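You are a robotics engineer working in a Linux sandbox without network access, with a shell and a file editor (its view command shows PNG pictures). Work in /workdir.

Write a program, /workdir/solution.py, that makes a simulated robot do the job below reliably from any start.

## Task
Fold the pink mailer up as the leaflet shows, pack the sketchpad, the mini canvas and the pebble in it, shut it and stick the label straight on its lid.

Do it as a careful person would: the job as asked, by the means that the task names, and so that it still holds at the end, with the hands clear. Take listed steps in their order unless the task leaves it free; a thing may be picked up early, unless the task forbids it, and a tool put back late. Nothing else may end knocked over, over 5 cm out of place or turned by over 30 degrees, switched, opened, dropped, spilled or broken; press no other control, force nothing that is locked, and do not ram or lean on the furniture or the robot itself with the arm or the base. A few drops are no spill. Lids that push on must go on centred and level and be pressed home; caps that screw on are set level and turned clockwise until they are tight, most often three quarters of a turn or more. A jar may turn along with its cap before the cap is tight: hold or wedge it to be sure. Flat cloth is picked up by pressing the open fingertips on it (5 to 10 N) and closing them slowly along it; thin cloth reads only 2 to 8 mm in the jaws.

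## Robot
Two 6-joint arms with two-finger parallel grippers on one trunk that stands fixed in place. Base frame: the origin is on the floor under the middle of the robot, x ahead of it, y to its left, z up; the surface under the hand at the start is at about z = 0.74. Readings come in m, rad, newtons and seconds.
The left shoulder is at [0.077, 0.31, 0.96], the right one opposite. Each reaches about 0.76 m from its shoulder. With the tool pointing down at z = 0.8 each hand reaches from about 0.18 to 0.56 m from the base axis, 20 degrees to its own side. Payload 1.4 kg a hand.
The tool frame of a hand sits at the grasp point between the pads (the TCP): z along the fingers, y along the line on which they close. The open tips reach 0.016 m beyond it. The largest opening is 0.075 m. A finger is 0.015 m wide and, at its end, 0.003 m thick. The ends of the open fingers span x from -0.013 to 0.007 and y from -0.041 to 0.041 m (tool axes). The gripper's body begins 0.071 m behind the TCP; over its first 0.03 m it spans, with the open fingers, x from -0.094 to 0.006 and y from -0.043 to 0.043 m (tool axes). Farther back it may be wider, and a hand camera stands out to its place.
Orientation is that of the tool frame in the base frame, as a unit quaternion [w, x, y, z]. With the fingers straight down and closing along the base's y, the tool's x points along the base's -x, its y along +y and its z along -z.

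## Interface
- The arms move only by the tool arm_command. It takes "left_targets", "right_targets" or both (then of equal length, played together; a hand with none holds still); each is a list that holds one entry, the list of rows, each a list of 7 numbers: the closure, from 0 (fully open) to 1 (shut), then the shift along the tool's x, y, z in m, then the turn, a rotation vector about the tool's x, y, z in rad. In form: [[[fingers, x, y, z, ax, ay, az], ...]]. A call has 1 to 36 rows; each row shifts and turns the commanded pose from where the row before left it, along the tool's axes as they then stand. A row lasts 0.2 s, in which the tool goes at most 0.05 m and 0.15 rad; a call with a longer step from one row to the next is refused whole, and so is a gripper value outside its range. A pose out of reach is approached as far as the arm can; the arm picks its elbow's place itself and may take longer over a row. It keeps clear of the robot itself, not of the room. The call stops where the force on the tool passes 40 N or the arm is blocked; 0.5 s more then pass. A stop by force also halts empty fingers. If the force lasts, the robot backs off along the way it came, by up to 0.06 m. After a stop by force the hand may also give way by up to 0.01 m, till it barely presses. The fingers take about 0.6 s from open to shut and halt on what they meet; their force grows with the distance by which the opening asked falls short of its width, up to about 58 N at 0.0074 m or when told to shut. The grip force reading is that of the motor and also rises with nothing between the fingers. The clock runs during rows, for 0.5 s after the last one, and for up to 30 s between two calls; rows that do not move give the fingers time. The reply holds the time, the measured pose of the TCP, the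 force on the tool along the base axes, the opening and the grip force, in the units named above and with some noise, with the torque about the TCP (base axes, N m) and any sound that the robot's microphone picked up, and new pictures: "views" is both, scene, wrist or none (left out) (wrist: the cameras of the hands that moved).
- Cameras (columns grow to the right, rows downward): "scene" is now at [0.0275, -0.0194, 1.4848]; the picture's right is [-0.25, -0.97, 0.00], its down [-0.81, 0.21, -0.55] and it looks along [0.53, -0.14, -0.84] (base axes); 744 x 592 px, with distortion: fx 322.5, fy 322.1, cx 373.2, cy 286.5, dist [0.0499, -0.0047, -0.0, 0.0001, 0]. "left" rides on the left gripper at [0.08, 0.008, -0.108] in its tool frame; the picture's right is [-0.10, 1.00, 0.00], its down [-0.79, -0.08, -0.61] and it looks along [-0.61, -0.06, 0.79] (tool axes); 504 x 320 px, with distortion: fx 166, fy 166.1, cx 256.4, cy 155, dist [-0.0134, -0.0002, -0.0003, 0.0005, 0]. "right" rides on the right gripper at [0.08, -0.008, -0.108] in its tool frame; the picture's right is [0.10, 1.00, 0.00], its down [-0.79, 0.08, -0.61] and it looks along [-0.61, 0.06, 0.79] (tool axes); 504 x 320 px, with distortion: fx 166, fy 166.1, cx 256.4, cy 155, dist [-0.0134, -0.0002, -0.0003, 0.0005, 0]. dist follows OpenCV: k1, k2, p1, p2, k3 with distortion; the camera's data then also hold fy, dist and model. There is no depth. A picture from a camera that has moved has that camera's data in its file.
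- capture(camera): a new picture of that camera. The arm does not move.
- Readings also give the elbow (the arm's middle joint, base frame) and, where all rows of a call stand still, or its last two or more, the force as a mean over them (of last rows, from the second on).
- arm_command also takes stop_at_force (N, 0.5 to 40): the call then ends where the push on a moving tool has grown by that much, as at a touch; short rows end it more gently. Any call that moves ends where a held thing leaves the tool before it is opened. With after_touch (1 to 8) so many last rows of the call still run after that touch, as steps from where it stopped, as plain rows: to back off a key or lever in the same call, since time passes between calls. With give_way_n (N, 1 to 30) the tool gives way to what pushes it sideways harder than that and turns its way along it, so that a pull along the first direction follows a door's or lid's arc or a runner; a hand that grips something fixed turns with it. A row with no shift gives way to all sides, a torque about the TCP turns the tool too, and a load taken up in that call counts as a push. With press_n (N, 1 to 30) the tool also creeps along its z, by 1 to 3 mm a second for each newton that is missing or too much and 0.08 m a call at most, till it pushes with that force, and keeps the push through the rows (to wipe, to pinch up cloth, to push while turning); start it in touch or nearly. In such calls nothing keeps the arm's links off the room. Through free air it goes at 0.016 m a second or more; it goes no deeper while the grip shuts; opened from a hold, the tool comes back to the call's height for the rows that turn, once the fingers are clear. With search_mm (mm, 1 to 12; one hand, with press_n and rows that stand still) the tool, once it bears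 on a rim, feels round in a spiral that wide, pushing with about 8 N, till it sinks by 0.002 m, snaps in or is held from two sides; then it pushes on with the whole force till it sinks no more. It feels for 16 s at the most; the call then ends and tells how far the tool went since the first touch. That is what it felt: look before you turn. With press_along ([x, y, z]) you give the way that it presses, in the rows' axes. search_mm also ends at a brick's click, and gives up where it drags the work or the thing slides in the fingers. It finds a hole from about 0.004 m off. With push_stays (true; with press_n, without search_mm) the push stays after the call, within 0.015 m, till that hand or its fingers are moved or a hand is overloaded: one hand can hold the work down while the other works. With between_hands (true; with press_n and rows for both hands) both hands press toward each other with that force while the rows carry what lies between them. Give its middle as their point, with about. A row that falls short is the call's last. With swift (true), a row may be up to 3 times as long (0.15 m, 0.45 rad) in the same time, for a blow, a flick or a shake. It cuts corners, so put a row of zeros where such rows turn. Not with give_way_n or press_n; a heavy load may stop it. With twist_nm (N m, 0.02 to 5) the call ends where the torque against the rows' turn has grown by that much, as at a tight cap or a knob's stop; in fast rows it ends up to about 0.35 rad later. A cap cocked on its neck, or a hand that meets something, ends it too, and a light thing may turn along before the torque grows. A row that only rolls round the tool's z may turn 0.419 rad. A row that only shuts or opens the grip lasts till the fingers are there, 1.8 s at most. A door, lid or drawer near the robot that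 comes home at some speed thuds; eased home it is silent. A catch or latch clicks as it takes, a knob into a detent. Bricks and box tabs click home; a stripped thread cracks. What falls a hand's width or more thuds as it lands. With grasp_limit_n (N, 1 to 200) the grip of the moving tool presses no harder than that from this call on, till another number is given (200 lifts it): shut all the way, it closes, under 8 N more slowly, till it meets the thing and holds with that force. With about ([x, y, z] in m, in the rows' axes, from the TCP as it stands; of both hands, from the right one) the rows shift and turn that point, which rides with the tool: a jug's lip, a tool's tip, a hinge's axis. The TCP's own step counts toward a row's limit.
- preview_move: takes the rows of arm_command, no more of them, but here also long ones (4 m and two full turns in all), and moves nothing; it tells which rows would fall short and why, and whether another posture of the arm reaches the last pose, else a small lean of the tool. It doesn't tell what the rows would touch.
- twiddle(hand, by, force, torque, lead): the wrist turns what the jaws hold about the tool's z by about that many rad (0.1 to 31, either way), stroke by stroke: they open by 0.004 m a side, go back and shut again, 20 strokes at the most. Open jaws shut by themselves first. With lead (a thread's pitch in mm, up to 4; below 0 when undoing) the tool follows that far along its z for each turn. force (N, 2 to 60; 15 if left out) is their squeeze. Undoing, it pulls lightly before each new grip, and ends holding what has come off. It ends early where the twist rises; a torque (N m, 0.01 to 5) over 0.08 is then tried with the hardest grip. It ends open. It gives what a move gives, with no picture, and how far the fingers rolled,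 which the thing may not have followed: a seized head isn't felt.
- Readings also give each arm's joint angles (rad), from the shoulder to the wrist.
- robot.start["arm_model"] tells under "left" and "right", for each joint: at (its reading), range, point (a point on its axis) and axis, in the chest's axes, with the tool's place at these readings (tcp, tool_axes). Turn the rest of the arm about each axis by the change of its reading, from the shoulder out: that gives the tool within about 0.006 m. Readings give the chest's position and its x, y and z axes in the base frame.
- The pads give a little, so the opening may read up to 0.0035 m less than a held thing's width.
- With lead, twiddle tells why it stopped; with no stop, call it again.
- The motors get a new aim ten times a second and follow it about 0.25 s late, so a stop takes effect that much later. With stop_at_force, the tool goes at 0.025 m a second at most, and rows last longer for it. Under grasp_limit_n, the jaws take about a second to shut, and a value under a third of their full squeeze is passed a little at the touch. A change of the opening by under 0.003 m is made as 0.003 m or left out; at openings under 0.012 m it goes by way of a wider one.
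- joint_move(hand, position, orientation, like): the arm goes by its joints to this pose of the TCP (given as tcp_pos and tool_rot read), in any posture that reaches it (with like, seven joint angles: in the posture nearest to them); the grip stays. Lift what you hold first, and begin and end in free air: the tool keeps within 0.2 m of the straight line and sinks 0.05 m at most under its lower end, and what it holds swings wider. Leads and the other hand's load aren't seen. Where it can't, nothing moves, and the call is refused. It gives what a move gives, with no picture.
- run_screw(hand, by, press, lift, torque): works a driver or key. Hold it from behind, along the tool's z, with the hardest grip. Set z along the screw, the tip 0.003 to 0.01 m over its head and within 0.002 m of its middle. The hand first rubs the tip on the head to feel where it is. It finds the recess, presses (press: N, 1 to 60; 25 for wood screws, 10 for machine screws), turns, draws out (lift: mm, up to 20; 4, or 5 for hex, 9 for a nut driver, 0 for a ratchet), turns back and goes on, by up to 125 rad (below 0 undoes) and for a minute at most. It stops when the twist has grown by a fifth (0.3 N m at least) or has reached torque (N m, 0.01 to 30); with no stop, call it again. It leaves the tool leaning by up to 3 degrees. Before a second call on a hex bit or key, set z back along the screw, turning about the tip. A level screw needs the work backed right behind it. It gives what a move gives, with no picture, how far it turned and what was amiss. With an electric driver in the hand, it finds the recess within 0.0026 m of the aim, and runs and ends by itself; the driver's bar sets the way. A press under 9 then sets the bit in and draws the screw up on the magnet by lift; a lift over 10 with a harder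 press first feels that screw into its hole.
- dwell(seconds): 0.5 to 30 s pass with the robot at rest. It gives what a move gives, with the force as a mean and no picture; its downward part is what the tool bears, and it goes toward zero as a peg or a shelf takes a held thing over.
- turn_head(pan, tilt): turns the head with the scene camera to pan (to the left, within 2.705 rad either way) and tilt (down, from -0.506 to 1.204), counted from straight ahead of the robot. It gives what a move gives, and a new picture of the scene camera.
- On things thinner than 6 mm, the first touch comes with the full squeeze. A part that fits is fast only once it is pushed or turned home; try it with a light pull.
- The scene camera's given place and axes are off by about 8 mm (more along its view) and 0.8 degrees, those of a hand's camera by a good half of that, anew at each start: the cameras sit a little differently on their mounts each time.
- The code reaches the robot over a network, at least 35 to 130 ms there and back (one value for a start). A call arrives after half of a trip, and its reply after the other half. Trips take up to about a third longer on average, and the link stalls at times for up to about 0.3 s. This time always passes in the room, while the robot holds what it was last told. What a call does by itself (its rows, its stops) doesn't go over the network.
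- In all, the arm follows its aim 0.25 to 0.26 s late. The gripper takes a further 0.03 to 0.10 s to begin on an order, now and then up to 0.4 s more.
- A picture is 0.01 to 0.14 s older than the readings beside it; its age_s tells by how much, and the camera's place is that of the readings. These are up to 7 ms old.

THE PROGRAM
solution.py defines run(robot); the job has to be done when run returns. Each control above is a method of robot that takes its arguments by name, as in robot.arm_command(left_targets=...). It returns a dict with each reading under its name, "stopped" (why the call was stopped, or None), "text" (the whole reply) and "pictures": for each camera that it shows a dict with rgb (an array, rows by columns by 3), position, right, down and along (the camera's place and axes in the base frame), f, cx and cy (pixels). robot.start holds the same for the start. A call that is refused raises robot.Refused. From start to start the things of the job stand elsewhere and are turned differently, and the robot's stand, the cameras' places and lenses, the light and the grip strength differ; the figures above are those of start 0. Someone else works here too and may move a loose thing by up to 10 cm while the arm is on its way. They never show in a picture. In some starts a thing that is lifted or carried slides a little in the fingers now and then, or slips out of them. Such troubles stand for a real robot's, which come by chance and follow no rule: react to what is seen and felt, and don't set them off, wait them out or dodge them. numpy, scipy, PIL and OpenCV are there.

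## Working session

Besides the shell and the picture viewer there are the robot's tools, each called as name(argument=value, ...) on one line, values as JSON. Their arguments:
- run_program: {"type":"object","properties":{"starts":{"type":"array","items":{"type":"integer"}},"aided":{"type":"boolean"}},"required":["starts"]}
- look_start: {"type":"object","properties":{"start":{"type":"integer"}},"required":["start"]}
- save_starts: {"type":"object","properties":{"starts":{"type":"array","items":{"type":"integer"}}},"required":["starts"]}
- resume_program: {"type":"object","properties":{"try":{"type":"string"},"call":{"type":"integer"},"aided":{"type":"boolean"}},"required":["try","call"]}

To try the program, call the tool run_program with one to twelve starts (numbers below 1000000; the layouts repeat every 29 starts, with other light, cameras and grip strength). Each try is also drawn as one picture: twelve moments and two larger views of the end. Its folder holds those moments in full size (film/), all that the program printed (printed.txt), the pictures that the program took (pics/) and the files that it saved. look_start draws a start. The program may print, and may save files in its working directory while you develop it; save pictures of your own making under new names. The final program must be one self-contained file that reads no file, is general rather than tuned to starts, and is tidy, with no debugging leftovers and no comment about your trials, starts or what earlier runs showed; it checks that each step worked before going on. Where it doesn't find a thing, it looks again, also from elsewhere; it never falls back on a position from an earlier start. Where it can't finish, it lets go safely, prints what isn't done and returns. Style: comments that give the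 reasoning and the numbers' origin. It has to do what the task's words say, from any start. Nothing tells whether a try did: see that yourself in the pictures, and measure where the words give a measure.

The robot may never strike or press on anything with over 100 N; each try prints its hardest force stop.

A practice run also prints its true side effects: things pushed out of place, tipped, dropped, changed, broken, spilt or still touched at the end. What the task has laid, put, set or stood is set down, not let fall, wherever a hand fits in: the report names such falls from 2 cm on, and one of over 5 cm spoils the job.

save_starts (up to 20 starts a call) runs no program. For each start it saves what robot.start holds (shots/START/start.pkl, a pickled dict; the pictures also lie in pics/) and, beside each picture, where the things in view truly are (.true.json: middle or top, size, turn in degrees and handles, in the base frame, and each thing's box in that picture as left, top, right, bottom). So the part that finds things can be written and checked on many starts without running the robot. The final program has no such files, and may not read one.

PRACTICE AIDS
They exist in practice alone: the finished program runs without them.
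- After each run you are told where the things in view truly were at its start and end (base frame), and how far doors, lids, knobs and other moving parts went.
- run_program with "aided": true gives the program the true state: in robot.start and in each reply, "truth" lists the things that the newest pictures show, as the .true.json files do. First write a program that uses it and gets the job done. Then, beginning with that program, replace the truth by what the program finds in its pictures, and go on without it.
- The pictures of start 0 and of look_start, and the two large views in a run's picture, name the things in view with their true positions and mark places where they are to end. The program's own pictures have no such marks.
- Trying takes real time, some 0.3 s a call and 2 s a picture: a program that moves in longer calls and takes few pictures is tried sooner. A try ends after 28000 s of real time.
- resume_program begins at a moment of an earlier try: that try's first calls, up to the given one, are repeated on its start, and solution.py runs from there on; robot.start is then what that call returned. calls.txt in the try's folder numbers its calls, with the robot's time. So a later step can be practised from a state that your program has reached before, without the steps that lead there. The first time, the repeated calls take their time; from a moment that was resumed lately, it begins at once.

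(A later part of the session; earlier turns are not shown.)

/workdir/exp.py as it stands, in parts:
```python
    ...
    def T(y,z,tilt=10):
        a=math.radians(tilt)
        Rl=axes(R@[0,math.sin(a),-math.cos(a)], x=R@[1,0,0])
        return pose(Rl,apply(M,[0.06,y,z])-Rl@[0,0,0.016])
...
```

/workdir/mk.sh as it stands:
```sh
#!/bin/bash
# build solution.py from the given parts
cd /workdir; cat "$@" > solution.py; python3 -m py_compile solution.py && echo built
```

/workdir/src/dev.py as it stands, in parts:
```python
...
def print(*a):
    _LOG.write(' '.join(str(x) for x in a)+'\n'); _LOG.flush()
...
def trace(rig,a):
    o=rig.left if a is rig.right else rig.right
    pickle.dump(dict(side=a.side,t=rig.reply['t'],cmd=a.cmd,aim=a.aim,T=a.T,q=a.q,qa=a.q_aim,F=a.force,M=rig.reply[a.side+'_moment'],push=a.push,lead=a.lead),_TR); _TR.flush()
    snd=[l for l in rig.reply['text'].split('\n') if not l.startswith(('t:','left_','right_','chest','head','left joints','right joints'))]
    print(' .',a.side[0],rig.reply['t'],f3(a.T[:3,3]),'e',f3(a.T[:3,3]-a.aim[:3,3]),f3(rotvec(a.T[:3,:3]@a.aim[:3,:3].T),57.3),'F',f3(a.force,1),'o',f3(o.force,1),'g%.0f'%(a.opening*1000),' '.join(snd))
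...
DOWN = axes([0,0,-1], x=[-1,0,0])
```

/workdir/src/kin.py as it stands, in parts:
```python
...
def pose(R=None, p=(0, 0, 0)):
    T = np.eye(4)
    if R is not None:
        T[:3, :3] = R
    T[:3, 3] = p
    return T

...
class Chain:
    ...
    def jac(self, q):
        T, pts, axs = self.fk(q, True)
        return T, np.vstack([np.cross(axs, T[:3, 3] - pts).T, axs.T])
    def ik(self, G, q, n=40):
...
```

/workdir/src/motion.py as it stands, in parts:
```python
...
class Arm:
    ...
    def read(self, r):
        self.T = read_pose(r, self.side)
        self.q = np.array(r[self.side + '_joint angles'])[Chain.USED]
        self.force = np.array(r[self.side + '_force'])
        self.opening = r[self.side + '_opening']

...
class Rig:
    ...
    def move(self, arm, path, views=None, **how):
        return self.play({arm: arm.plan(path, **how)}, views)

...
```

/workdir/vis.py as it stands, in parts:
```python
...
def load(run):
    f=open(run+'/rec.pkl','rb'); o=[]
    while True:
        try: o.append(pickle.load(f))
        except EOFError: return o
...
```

View /workdir/m1.png

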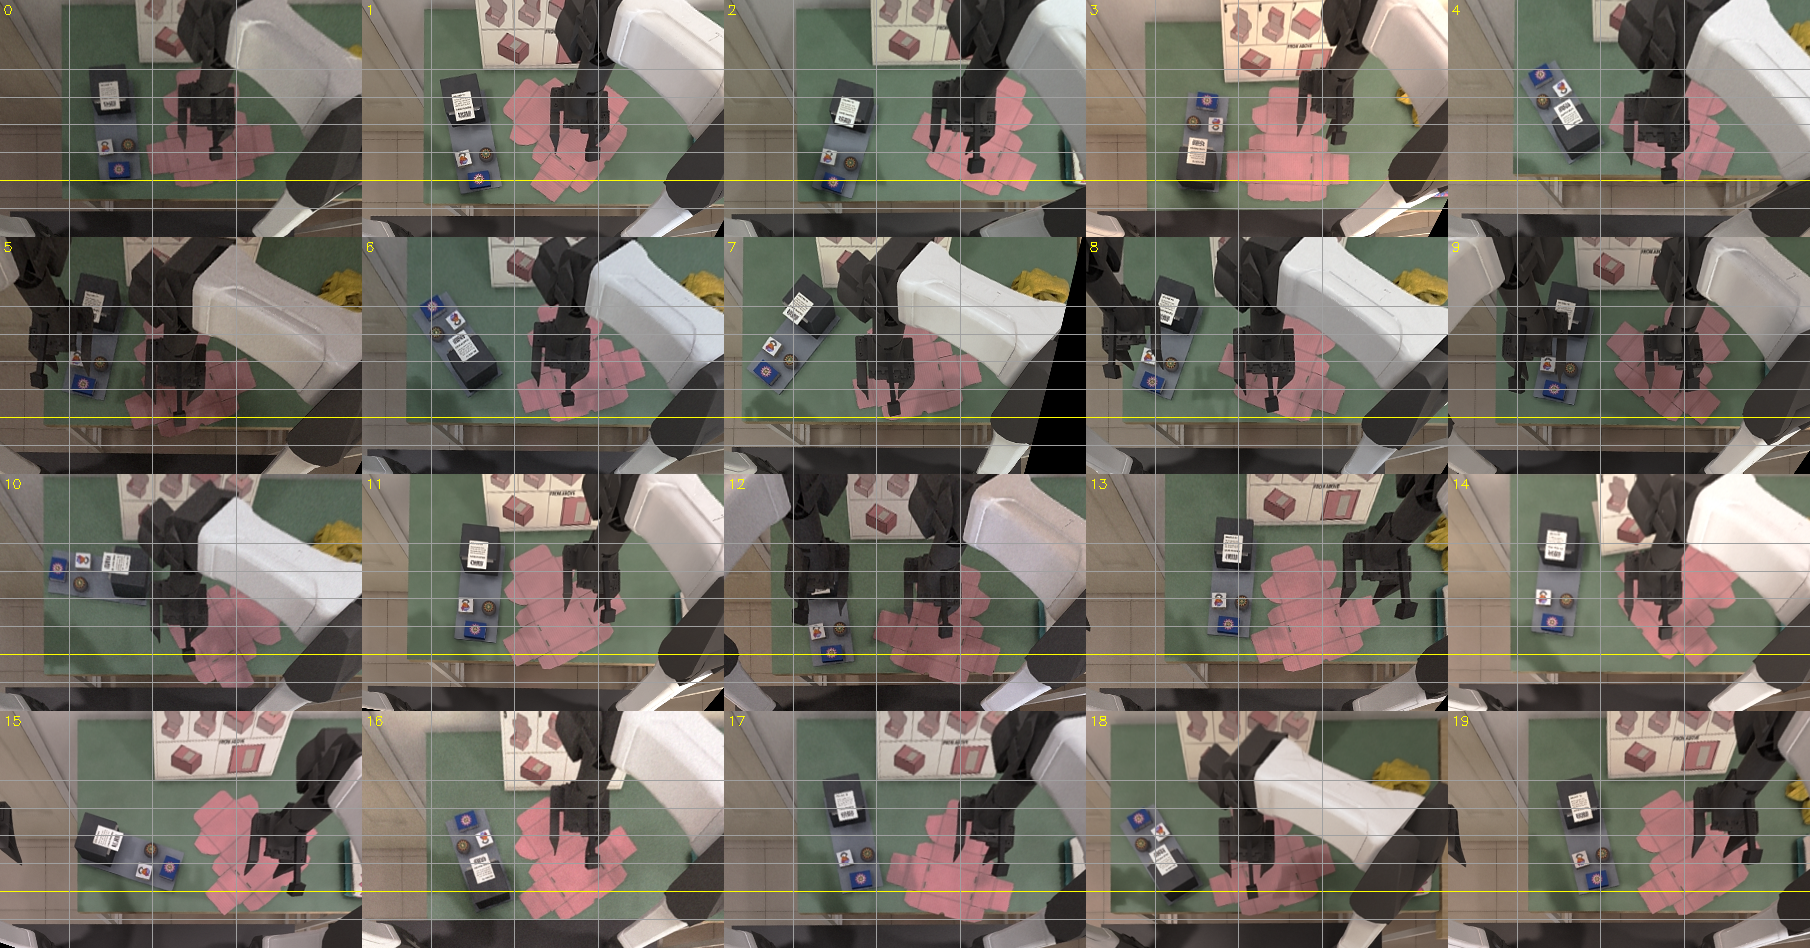

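```bash
cd /workdir; ls; cat src/kin.py; cat src/motion.py
```

```text
__pycache__
an1.py
an2.py
coll.pkl
dry.py
exp.py
gen_prev.py
log.txt
m1.png
m2.png
mk.sh
montage.py
pics
prev.pkl
prev_data.py
rec.pkl
runs
shots
solution.py
src
start0
trace.pkl
vis.py
import math
import numpy as np
import cv2
from scipy.spatial.transform import Rotation as Rot

def unit(v):
    v = np.asarray(v, float)
    return v / np.linalg.norm(v)

def rot(v):
    return cv2.Rodrigues(np.asarray(v, float))[0]

def rotvec(R):
    return Rot.from_matrix(R).as_rotvec()

def pose(R=None, p=(0, 0, 0)):
    T = np.eye(4)
    if R is not None:
        T[:3, :3] = R
    T[:3, 3] = p
    return T

def inv(T):
    return pose(T[:3, :3].T, -T[:3, :3].T @ T[:3, 3])

def apply(T, P):
    return np.asarray(P, float) @ T[:3, :3].T + T[:3, 3]

def axes(z, x=None, y=None):
    z = unit(z)
    if x is not None:
        x = unit(np.asarray(x, float) - z * np.dot(x, z)); y = np.cross(z, x)
    else:
        y = unit(np.asarray(y, float) - z * np.dot(y, z)); x = np.cross(y, z)
    return np.column_stack([x, y, z])

class Chain:
    USED = [0, 1, 3, 4, 5, 6]
    def __init__(self, m, chest):
        self.at = np.array(m['at'])[self.USED]
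        self.lim = np.array(m['range'])[self.USED]
        self.pt = apply(chest, np.array(m['point'])[self.USED])
        self.ax = np.array(m['axis'])[self.USED] @ chest[:3, :3].T
        self.ax /= np.linalg.norm(self.ax, axis=1)[:, None]
        A = np.array(m['tool_axes']).T
        self.T0 = chest @ pose(axes(A[:, 2], x=A[:, 0]), m['tcp'])
    def fk(self, q, full=False):
        T = np.eye(4); pts = []; axs = []
        for a, p, d in zip(self.ax, self.pt, q - self.at):
            pts.append(T[:3, :3] @ p + T[:3, 3]); axs.append(T[:3, :3] @ a)
            R = rot(a * d)
            T = T @ pose(R, p - R @ p)
        T = T @ self.T0
        return (T, np.array(pts), np.array(axs)) if full else T
    def jac(self, q):
        T, pts, axs = self.fk(q, True)
        return T, np.vstack([np.cross(axs, T[:3, 3] - pts).T, axs.T])
    def ik(self, G, q, n=40):
        q = np.array(q, float)
        W = np.array([1, 1, 1, .2, .2, .2])
        for _ in range(n):
            T, J = self.jac(q)
            e = np.r_[G[:3, 3] - T[:3, 3], cv2.Rodrigues(G[:3, :3] @ T[:3, :3].T)[0].ravel()] * W
            if np.linalg.norm(e) < 2e-5: break
            J = J * W[:, None]
            d = J.T @ np.linalg.solve(J @ J.T + (1e-5 + .05 * e @ e) * np.eye(6), e)
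            q = np.clip(q + d * min(1, .5 / np.abs(d).max()), self.lim[:, 0], self.lim[:, 1])
        return q, np.linalg.norm(e)

class Unreachable(Exception):
    pass

STIFF = np.array([80., 80., 80., 10., 10., 10.])
DEAD = np.zeros(6)

def read_pose(r, side):
    w, x, y, z = r[side + '_tool_rot']
    return pose(Rot.from_quat([x, y, z, w]).as_matrix(), r[side + '_tcp_pos'])

def between(A, B, u):
    return pose(A[:3, :3] @ rot(u * rotvec(A[:3, :3].T @ B[:3, :3])), A[:3, 3] + u * (B[:3, 3] - A[:3, 3]))

def steps(A, B, shift, turn):
    return max(1, math.ceil(np.linalg.norm(B[:3, 3] - A[:3, 3]) / shift),
               math.ceil(np.linalg.norm(rotvec(A[:3, :3].T @ B[:3, :3])) / turn))

class Arm:
    def __init__(self, side, start):
        self.side = side
        self.chain = Chain(start['arm_model'][side], pose(np.array(start['chest axes']).T, start['chest position']))
        self.grip = 0.0
        self.read(start)
        self.rebase()

    def read(self, r):
        self.T = read_pose(r, self.side)
        self.q = np.array(r[self.side + '_joint angles'])[Chain.USED]
        self.force = np.array(r[self.side + '_force'])
        self.opening = r[self.side + '_opening']

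    def rebase(self):
        self.cmd = self.T.copy(); self.aim = self.T.copy(); self.q_aim = self.q.copy()
        self.lead = np.zeros(6); self.push = np.zeros(3)

    def solve(self, T, q):
        q, miss = self.chain.ik(T, q)
        if miss > 5e-4:
            raise Unreachable('%s hand: %s' % (self.side, np.round(T[:3, 3], 3)))
        return q

    def plan(self, path, grip=None, push=(0, 0, 0), speed=0.15, wait=0):
        """-> list of (grip, commanded pose), and the state at the end."""
        grip = self.grip if grip is None else grip
        push = np.asarray(push, float)
        aims, A = [], self.aim
        for B in path if isinstance(path, list) else [path]:
            n = steps(A, B, speed * 0.2, min(0.12, speed))
            aims += [between(A, B, (i + 1) / n) for i in range(n)]
            A = B
        out, q, lead, last = [], self.q_aim, self.lead, self.cmd
        for i, T in enumerate(aims):
            q1 = self.solve(T, q)
            lead = np.clip(lead + 3 * (q1 - q), -DEAD, DEAD)
            q = q1
            f = self.push + (push - self.push) * min(1, (i + 1) / min(len(aims), 4))
            T0, J = self.chain.jac(q)
            tip = np.cross(J[3:].T, T0[:3, 2] * 0.016) + J[:3].T
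            qc = np.clip(q + lead + tip @ f / STIFF, self.chain.lim[:, 0] + .01, self.chain.lim[:, 1] - .01)
            C = self.chain.fk(qc) @ inv(T0) @ T
            n = steps(last, C, 0.048, 0.145)
            out += [(grip, between(last, C, (k + 1) / n)) for k in range(n)]
            last = C
        out += [out[-1]] * wait
        return out, (A, q, lead, push, grip)

class Rig:
    def __init__(self, robot):
        self.robot = robot
        self.reply = robot.start
        self.left, self.right = Arm('left', robot.start), Arm('right', robot.start)
        self.arms = (self.left, self.right)

    def note(self, r):
        self.reply = r
        for a in self.arms:
            a.read(r)
        return r

    def play(self, plans, views=None, **options):
        n = max(len(p[0]) for p in plans.values())
        for i in range(0, n, 36):
            kw = dict(options)
            for a, (seq, _) in plans.items():
                rows = []
                for k in range(i, min(n, i + 36)):
                    g, C = seq[min(k, len(seq) - 1)]
                    D = inv(a.cmd) @ C
                    rows.append([float(g)] + D[:3, 3].tolist() + rotvec(D[:3, :3]).tolist())
                    a.cmd = C
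                kw[a.side + '_targets'] = [rows]
            if views and i + 36 >= n:
                kw['views'] = views
            r = self.note(self.robot.arm_command(**kw))
            if r['stopped'] or 'out of reach' in r['text']:
                for a in plans:
                    a.rebase()
                raise Unreachable(r['stopped'] or r['text'][r['text'].index('out of reach'):][:160])
        for a, (_, state) in plans.items():
            a.aim, a.q_aim, a.lead, a.push, a.grip = state
            trace(self, a)
        return r

    def move(self, arm, path, views=None, **how):
        return self.play({arm: arm.plan(path, **how)}, views)

    def jump(self, arm, T):
        x, y, z, w = Rot.from_matrix(T[:3, :3]).as_quat()
        q = arm.solve(T, arm.q)
        self.note(self.robot.joint_move(hand=arm.side, position=T[:3, 3].tolist(), orientation=[w, x, y, z],
                                        like=np.insert(q, 2, 0).tolist()))
        arm.rebase()
        arm.cmd, arm.aim, arm.q_aim = T.copy(), T.copy(), q
        trace(self, arm)
```

```bash
cd /workdir; cat src/dev.py; cat exp.py; cat dry.py; cat vis.py; ls runs runs/012_start4
```

```text
import pickle
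_LOG=open('log.txt','w')
def print(*a):
    _LOG.write(' '.join(str(x) for x in a)+'\n'); _LOG.flush()
def f3(v, k=1000): return '[' + ' '.join('%.0f' % (k * x) for x in v) + ']'
_TR=open('trace.pkl','wb')
def trace(rig,a):
    o=rig.left if a is rig.right else rig.right
    pickle.dump(dict(side=a.side,t=rig.reply['t'],cmd=a.cmd,aim=a.aim,T=a.T,q=a.q,qa=a.q_aim,F=a.force,M=rig.reply[a.side+'_moment'],push=a.push,lead=a.lead),_TR); _TR.flush()
    snd=[l for l in rig.reply['text'].split('\n') if not l.startswith(('t:','left_','right_','chest','head','left joints','right joints'))]
    print(' .',a.side[0],rig.reply['t'],f3(a.T[:3,3]),'e',f3(a.T[:3,3]-a.aim[:3,3]),f3(rotvec(a.T[:3,:3]@a.aim[:3,:3].T),57.3),'F',f3(a.force,1),'o',f3(o.force,1),'g%.0f'%(a.opening*1000),' '.join(snd))
class Rec:
    """Logs every call and reply (without pixels)."""
    def __init__(S,robot):
        S._r=robot; S.start=robot.start; S.Refused=robot.Refused; S._f=open('rec.pkl','wb'); S.tr={}; S._log('start',{},robot.start)
        S.fake=hasattr(robot,'ch')
    def _log(S,n,k,r):
        d={a:b for a,b in r.items() if a!='pictures'}
        d['pictures']={c:{a:b for a,b in p.items() if a!='rgb'} for c,p in r.get('pictures',{}).items()}
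        for t in r.get('truth') or []: S.tr[t['name']]=t
        pickle.dump((n,k,d),S._f); S._f.flush()
    def __getattr__(S,n):
        f=getattr(S._r,n)
        def g(**k):
            r=f(**k); S._log(n,k,r); return r
        return g
    def mailer(S):
        m=S.tr['pink mailer']; return pose(rot([0,0,math.radians(m['yaw'])]),[m['centre'][0],m['centre'][1],0.74])
    def angles(S,*cams):
        o={}
        for c in cams or ('scene',):
            for t in S.capture(camera=c).get('truth',[]):
                if 'now' in t: o[''.join(w[0] for w in t['name'][12:].split()).upper()]=round(t['now'])
                if t['name']=='pink mailer': o['m']='%s/%s/%s'%(f3(t['centre']),t['yaw'],t['tilt'])
        return ' '.join('%s=%s'%kv for kv in sorted(o.items()) if kv[1]!=0)
DOWN = axes([0,0,-1], x=[-1,0,0])
def run(robot):
    robot=Rec(robot); G=Rig(robot); L,Rt=G.arms; M=robot.mailer(); R=M[:3,:3]
    G.jump(L,pose(DOWN,[0.36,0.2,0.9])); G.jump(Rt,pose(DOWN,[0.36,-0.35,0.9]))
    rng=np.random.default_rng(1)
    for i in range(24):
        G.play({a:a.plan(pose(rot(rng.uniform(-.3,.3,3))@DOWN,np.array(c)+rng.uniform(-.04,.04,3)),grip=1) for a,c in ((L,[.36,.2,.88]),(Rt,[.36,-.3,.88]))})
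    G.move(Rt,pose(DOWN,[0.36,-0.4,0.9]))
    Rh=axes([0.7,-0.9,-1], x=[-1,0,0])
    P=lambda p: pose(Rh,apply(M,p)-Rh[:,2]*.016)
    G.move(L,P([-.07,-.0,.04])); G.move(L,P([-.07,-.0,.003]),speed=.05)
    for f in (3,6,10): G.move(L,P([-.07,-.0,.003]),push=[0,0,-f])
    G.move(L,P([-.07,-.035,.003]),push=R@[0,-3,-8],speed=.04)
    G.move(L,P([-.07,-.035,.003]),push=[0,0,-12])
    print(robot.angles()); M=robot.mailer(); R=M[:3,:3]
    if robot.fake: M=M@pose(None,[0,-.03,0])
    def T(y,z,tilt=10):
        a=math.radians(tilt)
        Rl=axes(R@[0,math.sin(a),-math.cos(a)], x=R@[1,0,0])
        return pose(Rl,apply(M,[0.06,y,z])-Rl@[0,0,0.016])
    G.move(Rt,T(-.138,.05)); G.move(Rt,[T(-.138,-.016)],speed=.05)
    G.move(Rt,T(-.125,-.016),push=R@[0,3,0],speed=.04,views='wrist')
    c=lambda a: (math.cos(math.radians(a)),math.sin(math.radians(a)))
    for a in (15,30,45):
        G.move(Rt,T(-.062-.063*c(a)[0],.063*c(a)[1]-.016),push=R@[0,2,0],speed=.04,views='wrist'); print(robot.angles('right'))
    for y,z in ((-0.085,0.02),(-0.07,0.02),(-0.06,0.025),(-0.045,0.03),(-0.03,0.03),(-0.015,0.02),(-0.01,0.012)):
        G.move(Rt,T(y,z),speed=.04)
        a=robot.angles('right')
        G.move(Rt,T(-0.125,0.004),speed=.06)
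        print(y,z,a,'->',robot.angles('right'))
    robot.dwell(seconds=20); print(robot.angles())
"""Kinematics-only stand-in for the robot: checks reach of a program offline."""
import sys, pickle, json, numpy as np
exec(open('src/kin.py').read())
def truth(i):
    t={}
    for c in ['scene','left','right']:
        for x in json.load(open(f'shots/{i}/pics/000_{c}.true.json'))['things']: t[x['name']]=x
    return list(t.values())
RAD=np.array([.05,.05,.06,.05,.04,.063,.044,.047,.047,.05,.022,.03,.006])
RADB=np.array([.063,.044,.047,.047,.009,-.002,.018,-.01])
def spheres(ch,q):
    T,p,a=ch.fk(q,True); sh,el,wr,yw=p[1],p[2],p[3],p[4]
    return np.array([sh+(el-sh)*u for u in (.3,.6)]+[el]+[el+(wr-el)*u for u in (.33,.66)]+[wr,apply(T,[-.044,0,-.166]),yw]+list(apply(T,[[-.044,0,-.125],[-.044,0,-.085],[.08,0,-.108],[-.022,0,-.04],[-.003,0,0]])))
def arm_gap(ch,q):
    A,B=spheres(ch['left'],q['left']),spheres(ch['right'],q['right'])
    return (np.linalg.norm(A[:,None]-B[None],axis=2)-RAD[:,None]-RAD[None]).min()
def body_gap(ch,q):
    P=spheres(ch,q)[5:]; P[:,1]=-abs(P[:,1]); lo=np.array([-1,-.461,.847]); hi=np.array([.201,.461,.86])
    d1=np.linalg.norm(np.maximum(0,np.maximum(lo-P,P-hi)),axis=1)
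    d2=np.hypot(np.maximum(0,np.hypot(P[:,0]-.06,P[:,1]+.3)-.086),np.maximum(0,np.maximum(.88-P[:,2],P[:,2]-.938)))
    return (np.minimum(np.minimum(d1,d2),np.hypot(P[:,0],P[:,1])-.08)-RADB).min()
class Fake:
    class Refused(Exception): pass
    def __init__(S,i,verbose=True):
        S.start=pickle.load(open(f'shots/{i}/start.pkl','rb')); S.start['truth']=truth(i); r=S.start
        chest = pose(np.array(r['chest axes']).T, r['chest position'])
        S.ch={s:Chain(r['arm_model'][s],chest) for s in ('left','right')}
        S.q={s:S.ch[s].at.copy() for s in S.ch}; S.T={s:S.ch[s].fk(S.q[s]) for s in S.ch}
        S.n=0; S.v=verbose; S.g={'left':0,'right':0}
    def reply(S,stopped=None):
        r=dict(S.start); r['stopped']=stopped; r['text']=''; r['t']=S.n
        for s in S.ch:
            x,y,z,w=Rot.from_matrix(S.T[s][:3,:3]).as_quat()
            r[s+'_tcp_pos']=S.T[s][:3,3].tolist(); r[s+'_tool_rot']=[w,x,y,z]
            r[s+'_joint angles']=np.insert(S.q[s],2,0).tolist()
        return r
    def arm_command(S,left_targets=None,right_targets=None,stop_at_force=None,**k):
        S.n+=1; stopped=None
        for s,rows in (('left',left_targets),('right',right_targets)):
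            if not rows: continue
            worst=0; margin=9; cb=ca=9
            for row in rows[0]:
                S.T[s]=S.T[s]@pose(rot(row[4:]),row[1:4])
                S.q[s],e=S.ch[s].ik(S.T[s],S.q[s]); worst=max(worst,e)
                m=np.minimum(S.q[s]-S.ch[s].lim[:,0],S.ch[s].lim[:,1]-S.q[s]); margin=min(margin,m.min())
                o=0.0375*(1-row[0])
                if stop_at_force and apply(S.T[s],[[0,o,.016],[0,-o,.016]])[:,2].min()<0.741: stopped='force'; break
                cb=min(cb,body_gap(S.ch[s],S.q[s])); ca=min(ca,arm_gap(S.ch,S.q))
            _,pts,_=S.ch[s].fk(S.q[s],True)
            if S.v: sys.stdout.write('%d %s tcp %s q %s wrist %s %s\n'%(S.n,s[0],np.round(S.T[s][:3,3],3),np.round(S.q[s],2),np.round(pts[3],2),'FAIL %.3f'%worst if worst>1e-3 else ('tight' if margin<.1 else '')+(' BODY %.3f'%cb if cb<.015 else '')+(' ARMS %.3f'%ca if ca<.015 else '')))
        return S.reply(stopped)
    def joint_move(S,hand,position,orientation,like=None):
        w,x,y,z=orientation; S.T[hand]=pose(Rot.from_quat([x,y,z,w]).as_matrix(),position); S.q[hand]=S.ch[hand].ik(S.T[hand],np.array(like)[Chain.USED])[0]; S.n+=1
        return S.reply()
    def capture(S,**k): return S.reply()
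    def dwell(S,**k): return S.reply()
    def turn_head(S,**k): return S.reply()
    def preview_move(S,**k): return S.reply()
if __name__=='__main__':
    g={}; exec(open('solution.py').read(),g); g['run'](Fake(int(sys.argv[1])))
from dry import *
def load(run):
    f=open(run+'/rec.pkl','rb'); o=[]
    while True:
        try: o.append(pickle.load(f))
        except EOFError: return o
def pic(fn):
    c=json.load(open(fn.replace('.png','.json'))); c['rgb']=cv2.imread(fn)[...,::-1].copy(); return c
def campose(c): 
    R=np.column_stack([c['right'],c['down'],c['along']]); u,_,v=np.linalg.svd(R); return pose(u@v,c['position'])
def proj(c,C,P):
    p=apply(inv(C),P); x=p[...,0]/p[...,2]; y=p[...,1]/p[...,2]; k1,k2,p1,p2,_=c['dist']; r=x*x+y*y; d=1+k1*r+k2*r*r
    return np.stack([c['cx']+c['f']*(x*d+2*p1*x*y+p2*(r+2*x*x)),c['cy']+c['fy']*(y*d+p1*(r+2*y*y)+2*p2*x*y)],-1)
def rectify(c,C,M,xr,yr,res,z=0.003):
    X,Y=np.meshgrid(np.arange(xr[0],xr[1],res),np.arange(yr[1],yr[0],-res))
    uv=proj(c,C,apply(M,np.stack([X,Y,X*0+z],-1))).astype(np.float32)
    return cv2.remap(c['rgb'],uv[...,0],uv[...,1],cv2.INTER_CUBIC)
runs:
002_start13
003_start7
004_start7
005_start7
006_start7
007_start7
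008_start7
009_start7
010_start7
011_start7
012_start4

runs/012_start4:
calls.txt
film
film.png
log.txt
pics
printed.txt
rec.pkl
solution.py
trace.pkl
```

View /workdir/start0/pics/000_scene.png

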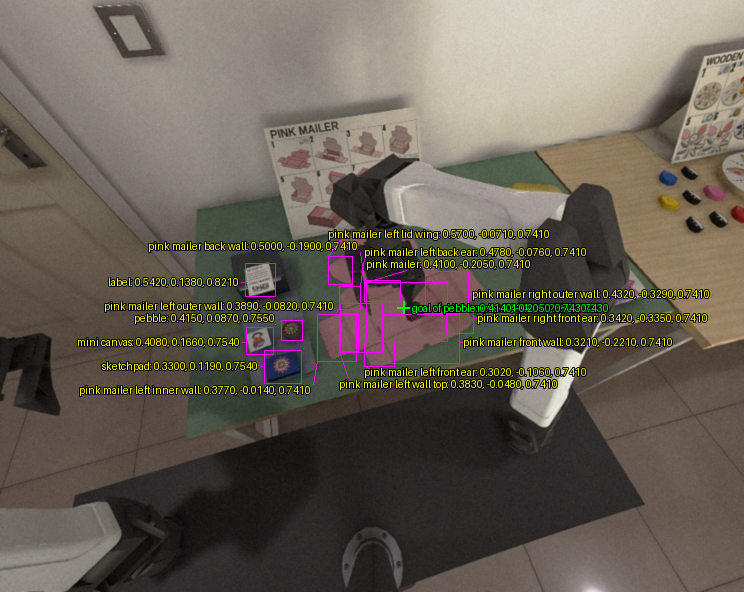

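```bash
cd /workdir; cat runs/012_start4/log.txt | tail -20; cat shots/4/pics/000_scene.true.json | head -c 5000; ls shots/4/pics; ls runs/012_start4/pics runs/012_start4/film
```

```text
 . r 27.9 [352 -276 889] e [1 1 0] [0 -0 0] F [1 0 -0] o [1 -0 -0] g0 
 . l 29.3 [342 222 861] e [-1 -1 1] [-0 0 -0] F [2 0 -1] o [-2 0 0] g0 
 . r 29.3 [381 -298 892] e [-1 0 3] [-0 -0 0] F [-2 0 0] o [2 0 -1] g0 
 . l 30.9 [366 174 915] e [-0 1 -2] [1 0 -0] F [-0 0 0] o [2 0 0] g0 
 . r 30.9 [377 -317 849] e [-1 1 -2] [-0 1 0] F [2 0 0] o [-0 0 0] g0 
 . l 32.5 [362 196 912] e [-1 0 -4] [0 0 0] F [0 -0 0] o [-1 0 -1] g0 
 . r 32.5 [386 -264 844] e [-1 1 2] [-0 -0 -0] F [-1 0 -1] o [0 -0 0] g0 
 . l 34.1 [363 182 862] e [-5 1 1] [-0 0 1] F [0 0 -0] o [0 -1 -0] g0 
 . r 34.1 [372 -292 841] e [-1 -0 -2] [1 1 0] F [0 -1 -0] o [0 0 -0] g0 
 . l 35.3 [350 162 847] e [-0 0 1] [-1 -0 -0] F [-2 1 -0] o [-1 0 0] g0 
 . r 35.3 [389 -313 843] e [-2 2 1] [0 -0 1] F [-1 0 0] o [-2 1 -0] g0 
 . l 36.6 [396 219 865] e [-1 -1 -2] [0 1 0] F [2 -0 -1] o [0 -1 -0] g0 
 . r 36.6 [386 -306 845] e [-3 -0 -2] [0 0 0] F [0 -1 -0] o [2 -0 -1] g0 
 . l 38.0 [330 200 850] e [1 2 3] [0 -1 -0] F [-0 0 0] o [1 0 1] g0 
 . r 38.0 [382 -278 910] e [-3 -0 -3] [-0 0 0] F [1 0 1] o [-0 0 0] g0 
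 . r 39.6 [362 -396 898] e [2 4 -2] [0 0 -0] F [2 -0 -1] o [-0 1 1] g0 
 . l 43.0 [479 -166 797] e [-3 4 7] [0 0 -0] F [-2 2 0] o [0 -0 1] g0 
 . l 44.4 [483 -170 766] e [2 -0 12] [-1 -1 -0] F [-1 2 1] o [1 -1 -0] g0 
 . l 45.2 [483 -170 764] e [1 -0 11] [-0 -1 -0] F [-1 1 4] o [1 -0 0] g0 
 . l 45.9 [482 -170 763] e [0 0 9] [-0 -0 0] F [0 0 7] o [1 -0 0] g0 
{"time_s": 0.0, "things": [{"name": "pink mailer", "centre": [0.463, -0.244, 0.741], "size": [0.186, 0.118, 0.003], "yaw": -112.0, "tilt": 0, "foot_top_z": [0.74, 0.743], "box": [409, 280, 480, 319]}, {"name": "sketchpad", "centre": [0.675, 0.225, 0.754], "size": [0.052, 0.073, 0.016], "yaw": -151.0, "tilt": 0, "foot_top_z": [0.746, 0.762], "box": [274, 232, 302, 255]}, {"name": "pink mailer inside", "top": [0.466, -0.245, 0.743], "size": [0.142, 0.091], "yaw": -112.0}, {"name": "mini canvas", "centre": [0.626, 0.148, 0.754], "size": [0.05, 0.05, 0.016], "yaw": 125.0, "tilt": 0, "foot_top_z": [0.746, 0.762], "box": [301, 245, 323, 265]}, {"name": "pebble", "centre": [0.584, 0.216, 0.755], "size": [0.052, 0.052, 0.018], "yaw": -59.0, "tilt": 0, "foot_top_z": [0.746, 0.764], "box": [280, 259, 297, 274]}, {"name": "label", "centre": [0.494, 0.114, 0.821], "size": [0.06, 0.085, 0.0], "yaw": 121.0, "tilt": 0, "foot_top_z": [0.82, 0.822], "box": [301, 262, 335, 293]}, {"name": "pink mailer front wall", "centre": [0.379, -0.21, 0.741], "moves": "turns", "axis": [0.38, 0.93, 0.0], "pivot": [0.408, -0.222, 0.741], "now": 0.0, "shut_open": [90.0, 0.0], "box": [404, 301, 473, 338]}, {"name": "pink mailer left front ear", "centre": [0.424, -0.103, 0.741], "handles": [[0.436, -0.085, 0.741]], "moves": "turns", "axis": [0.93, -0.38, 0.0], "pivot": [0.412, -0.126, 0.741], "now": -0.0, "shut_open": [90.0, 0.0], "box": [388, 299, 409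, 319]}, {"name": "pink mailer right front ear", "centre": [0.336, -0.318, 0.741], "handles": [[0.332, -0.338, 0.741]], "moves": "turns", "axis": [-0.93, 0.38, 0.0], "pivot": [0.344, -0.292, 0.741], "now": -0.0, "shut_open": [90.0, 0.0], "box": [470, 319, 494, 341]}, {"name": "label feeder", "centre": [0.459, 0.093, 0.783], "size": [0.12, 0.118, 0.075], "yaw": 121.0, "tilt": 0, "foot_top_z": [0.746, 0.821], "box": [297, 263, 358, 326]}, {"name": "pink mailer left outer wall", "centre": [0.51, -0.128, 0.741], "moves": "turns", "axis": [0.93, -0.38, 0.0], "pivot": [0.498, -0.158, 0.741], "now": -0.0, "shut_open": [90.0, 0.0], "box": [397, 277, 409, 300]}, {"name": "pink mailer left wall top", "centre": [0.523, -0.096, 0.741], "moves": "turns", "axis": [0.93, -0.38, 0.0], "pivot": [0.522, -0.099, 0.741], "now": 0.0, "shut_open": [90.0, 0.0]}, {"name": "pink mailer left inner wall", "centre": [0.536, -0.064, 0.741], "handles": [[0.545, -0.043, 0.741]], "moves": "turns", "axis": [0.93, -0.38, 0.0], "pivot": [0.524, -0.093, 0.741], "now": 0.0, "shut_open": [90.0, 0.0], "box": [367, 259, 386, 294]}, {"name": "pink mailer right outer wall", "centre": [0.415, -0.36, 0.741], "moves": "turns", "axis": [-0.93, 0.38, 0.0], "pivot": [0.427, -0.33, 0.741], "now": -0.0, "shut_open": [90.0, 0.0], "box": [475, 284, 503, 325]}, {"name": "pink mailer right wall top", "centre": [0.402, -0.392, 0.741], "moves": "turns", "axis": [-0.93, 0.38, 0.0], "pivot": [0.403, -0.389, 0.741], "now": 0.0, "shut_open": [90.0, 0.0], "box": [499, 291, 505, 325]}, {"name": "pink mailer back wall", "centre": [0.546, -0.278, 0.741], "moves": "turns", "axis": [-0.38, -0.93, 0.0], "pivot": [0.517, -0.266, 0.741], "now": -0.0, "shut_open": [90.0, 0.0], "box": [457, 261, 482, 283]}]}000_left.json
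000_left.png
000_left.true.json
000_right.json
000_right.png
000_right.true.json
000_scene.json
000_scene.png
000_scene.true.json
runs/012_start4/film:
00_0s.png
01_5s.png
02_11s.png
03_11s.png
04_17s.png
05_23s.png
06_28s.png
07_34s.png
08_40s.png
09_40s.png
10_45s.png
11_47s.png

runs/012_start4/pics:
000_left.json
000_left.png
000_right.json
000_right.png
000_scene.json
000_scene.png
```

```bash
cd /workdir; cat > an3.py <<'E'
from vis import *
np.set_printoptions(precision=4,suppress=True,linewidth=150)
rec=load('runs/012_start4')
print(rec[-1][1]); print(rec[-1][2]['text'])
r=rec[0][2]
chest = pose(np.array(r['chest axes']).T, r['chest position'])
ch={s:Chain(r['arm_model'][s],chest) for s in ('left','right')}
f=open('runs/012_start4/trace.pkl','rb'); tr=[]
while True:
    try: tr.append(pickle.load(f))
    except EOFError: break
for s in ch:
    t=[x for x in tr if x['side']==s][:25]
    qc=np.array([ch[s].ik(x['cmd'],x['q'])[0] for x in t]); qm=np.array([ch[s].ik(x['T'],x['q'])[0] for x in t])
    d=np.diff(qc,axis=0); e=(qm-qc)[1:]
    for j in range(6):
        A=np.c_[np.ones(len(d)),np.tanh(d[:,j]/.01)]
        c,res,_,_=np.linalg.lstsq(A,e[:,j],rcond=None)
        print(s,j,c,'rms',np.sqrt(res/len(d)), e[:,j].std())
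for x in tr[-6:]:
    s=x['side']; qc=ch[s].ik(x['cmd'],x['q'])[0]; T,J=ch[s].jac(x['q'])
    print(x['F'],x['M'],'dq',x['q']-qc,'tau',J.T@np.r_[x['F'],x['M']])
E
python3 an3.py; cat runs/012_start4/calls.txt | tail -5
```

```text
{'left_targets': [[[1.0, 0.02138501244121005, 0.03752082551086117, 0.006305285642574321, -0.10602222447292894, 0.054260451444153264, 0.0012017517552825603]]]}
t: 47.2
left_tcp_pos: [0.4846, -0.1727, 0.7686]
left_tool_rot: [0.221, -0.085, 0.901, -0.362]
left_force: [-1.0, 0.4, -0.1]
left_moment: [-0.06, -0.02, 0.02]
left_opening: 0.0
left_finger_force: 38.4
left_joint angles: [0.745, 1.122, 0.0, 1.264, -0.113, 1.431, 0.998]
left_elbow: [0.25, 0.1249, 1.0751]
right_tcp_pos: [0.3609, -0.3961, 0.8976]
right_tool_rot: [-0.003, 0.002, 1.0, 0.004]
right_force: [-0.2, 0.7, 0.1]
right_moment: [-0.01, 0.03, 0.03]
right_opening: 0.0
right_finger_force: 37.0
right_joint angles: [-0.276, 0.379, 0.0, 1.705, 1.068, 1.564, -0.272]
right_elbow: [0.173, -0.332, 1.205]
left joints allow a turn about the tool's z of: [3.142, -1.047]
chest position: [0.0001, 0.0, 0.96]
chest axes: [[1.0, 0.0, 0.0], [0.0, 1.0, 0.0], [0.0, 0.0, 1.0]]
head pan, tilt: [-0.086, 1.014]
stops so far: 1
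stopped in row 1 (left hand): the arm was blocked; the commanded pose is now the measured one
left 0 [ 0.0012 -0.0038] rms [0.0025] 0.004487088196471211
left 1 [-0.003  -0.0113] rms [0.0053] 0.011799833249619026
left 2 [ 0.0037 -0.0106] rms [0.0069] 0.01240161961873107
left 3 [-0.0018 -0.006 ] rms [0.0053] 0.00797326432083724
left 4 [ 0.0021 -0.0073] rms [0.0025] 0.007705835908030545
left 5 [ 0.0005 -0.0062] rms [0.0039] 0.006948470534516786
right 0 [-0.0017 -0.0039] rms [0.0029] 0.004910548855686283
right 1 [-0.0034 -0.0099] rms [0.0045] 0.010580107367956273
right 2 [ 0.0074 -0.0075] rms [0.0053] 0.008988106500963725
right 3 [-0.004  -0.0031] rms [0.0038] 0.004866454631824495
right 4 [-0.0011 -0.006 ] rms [0.003] 0.006641244559236121
right 5 [-0.0009 -0.0051] rms [0.0033] 0.0057205726340444265
[0.7 0.2 0.6] [-0.02, -0.02, -0.02] dq [ 0.0008 -0.0004  0.0152 -0.0071  0.0054 -0.0036] tau [ 0.0288 -0.2361 -0.3347 -0.1496 -0.0318  0.0381]
[ 2.4 -0.4 -0.6] [0.0, 0.0, -0.01] dq [ 0.009   0.0133 -0.0072  0.0025 -0.0068  0.0121] tau [ 0.0994  0.0269 -0.6248 -0.6072 -0.0502 -0.0076]
[-1.5  2.2  0.2] [0.0, 0.01, 0.0] dq [-0.0023 -0.0288  0.0213  0.0151 -0.0033 -0.0047] tau [-0.2235  0.3082  0.7062  0.4302 -0.0266 -0.0607]
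[-1.2  2.2  0.9] [0.01, 0.04, -0.04] dq [-0.0023 -0.0264  0.0124 -0.0004 -0.0053 -0.0027] tau [-0.3269 -0.0501  0.4374  0.2979 -0.0521 -0.0505]
[-1.1  0.9  3.9] [-0.06, 0.0, -0.01] dq [-0.0023 -0.0477 -0.0019 -0.0497 -0.015   0.0041] tau [ 0.1456 -2.1378 -1.0479 -0.4243 -0.2573  0.1083]
[0.2 0.3 6.8] [-0.04, -0.01, 0.0] dq [-0.0023 -0.07   -0.0161 -0.0991 -0.0246  0.0179] tau [-0.2206 -4.1632 -2.5394 -1.1172 -0.2145  0.2045]
28 43.0 s arm_command
29 44.4 s arm_command
30 45.2 s arm_command
31 45.9 s arm_command
32 47.2 s arm_command
```

```bash
cd /workdir; sed -i 's/^DEAD = np.zeros(6)/DEAD = np.array([.004, .011, .009, .005, .007, .006])/' src/motion.py
python3 - <<'E'
s=open('exp.py').read()
a=s.index("    rng=np"); b=s.index("    G.move(Rt,pose(DOWN,[0.36,-0.4,0.9]))")
s=s[:a]+s[b:]
s=s.replace("G.move(Rt,pose(DOWN,[0.36,-0.4,0.9]))","G.move(Rt,pose(DOWN,[0.36,-0.4,0.9]),grip=1); G.move(L,L.aim,grip=1)")
s=s.replace("for f in (3,6,10)","for f in (3,6)").replace("push=R@[0,-3,-8]","push=R@[0,-2,-6]").replace("push=[0,0,-12]","push=[0,0,-7]")
open('exp.py','w').write(s)
E
./mk.sh src/kin.py src/motion.py src/dev.py exp.py; python3 dry.py 4 | tail -40
```

```text
built
3 r tcp [ 0.36  -0.402  0.899] q [-0.29  0.38  1.7   1.07  1.57 -0.29] wrist [ 0.41 -0.4   1.14] 
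4 l tcp [0.36 0.2  0.9 ] q [0.28 0.37 1.71 1.07 1.57 0.28] wrist [0.4  0.2  1.14] 
5 l tcp [ 0.482 -0.172  0.788] q [ 0.75  1.07  1.26 -0.04  1.46  1.  ] wrist [ 0.4  -0.02  0.96] 
6 l tcp [ 0.482 -0.172  0.751] q [ 0.75  1.16  1.25 -0.11  1.46  1.  ] wrist [ 0.4  -0.02  0.92] 
7 l tcp [ 0.47  -0.157  0.723] q [ 0.75  1.18  1.27 -0.06  1.47  0.99] wrist [ 0.4  -0.02  0.91] 
8 l tcp [ 0.456 -0.142  0.697] q [ 0.75  1.2   1.28 -0.01  1.48  0.98] wrist [ 0.4  -0.02  0.9 ] 
9 l tcp [ 0.41  -0.124  0.699] q [ 0.79  1.08  1.54 -0.11  1.48  0.99] wrist [ 0.36 -0.    0.9 ] 
10 l tcp [ 0.419 -0.122  0.7  ] q [ 0.78  1.08  1.54 -0.12  1.5   0.99] wrist [ 0.36 -0.    0.9 ] 
11 r tcp [ 0.279 -0.238  0.802] q [ 0.5   0.14  2.47  0.43  1.71 -0.7 ] wrist [ 0.26 -0.19  1.04] 
12 r tcp [ 0.278 -0.238  0.737] q [ 0.5   0.41  2.54  0.1   1.71 -0.7 ] wrist [ 0.26 -0.19  0.97] 
13 r tcp [ 0.315 -0.239  0.743] q [ 0.45  0.42  2.47  0.07  1.73 -0.75] wrist [ 0.28 -0.19  0.98] 
14 r tcp [ 0.314 -0.239  0.763] q [ 0.45  0.33  2.46  0.17  1.72 -0.75] wrist [ 0.28 -0.19  1.  ] 
15 r tcp [ 0.32  -0.241  0.778] q [ 0.43  0.28  2.43  0.24  1.72 -0.77] wrist [ 0.29 -0.2   1.01] 
16 r tcp [ 0.329 -0.246  0.792] q [ 0.4   0.26  2.39  0.31  1.71 -0.8 ] wrist [ 0.3  -0.2   1.03] 
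17 r tcp [ 0.334 -0.255  0.774] q [ 0.35  0.36  2.34  0.31  1.68 -0.85] wrist [ 0.31 -0.21  1.01] 
18 r tcp [ 0.294 -0.241  0.761] q [ 0.46  0.32  2.49  0.21  1.71 -0.73] wrist [ 0.27 -0.19  1.  ] 
19 r tcp [ 0.346 -0.261  0.774] q [ 0.31  0.39  2.3   0.33  1.68 -0.88] wrist [ 0.33 -0.21  1.01] 
20 r tcp [ 0.294 -0.241  0.761] q [ 0.46  0.32  2.49  0.21  1.71 -0.73] wrist [ 0.27 -0.19  1.  ] 
21 r tcp [ 0.355 -0.265  0.779] q [ 0.29  0.39  2.26  0.36  1.67 -0.9 ] wrist [ 0.34 -0.22  1.02] 
22 r tcp [ 0.294 -0.241  0.761] q [ 0.46  0.32  2.49  0.21  1.71 -0.73] wrist [ 0.27 -0.19  1.  ] 
23 r tcp [ 0.369 -0.271  0.784] q [ 0.26  0.41  2.2   0.4   1.67 -0.93] wrist [ 0.35 -0.22  1.02] 
24 r tcp [ 0.294 -0.241  0.761] q [ 0.46  0.32  2.49  0.21  1.71 -0.73] wrist [ 0.27 -0.19  1.  ] 
25 r tcp [ 0.383 -0.276  0.784] q [ 0.23  0.44  2.15  0.42  1.67 -0.96] wrist [ 0.36 -0.23  1.02] 
26 r tcp [ 0.294 -0.241  0.761] q [ 0.46  0.32  2.49  0.21  1.71 -0.73] wrist [ 0.27 -0.19  1.  ] 
27 r tcp [ 0.397 -0.282  0.774] q [ 0.21  0.51  2.1   0.4   1.66 -0.99] wrist [ 0.38 -0.23  1.01] 
28 r tcp [ 0.294 -0.241  0.761] q [ 0.46  0.32  2.49  0.21  1.71 -0.73] wrist [ 0.27 -0.19  1.  ] 
29 r tcp [ 0.401 -0.284  0.766] q [ 0.2   0.54  2.09  0.38  1.66 -1.  ] wrist [ 0.38 -0.24  1.  ] 
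30 r tcp [ 0.294 -0.241  0.761] q [ 0.46  0.32  2.49  0.21  1.71 -0.73] wrist [ 0.27 -0.19  1.  ] 
```

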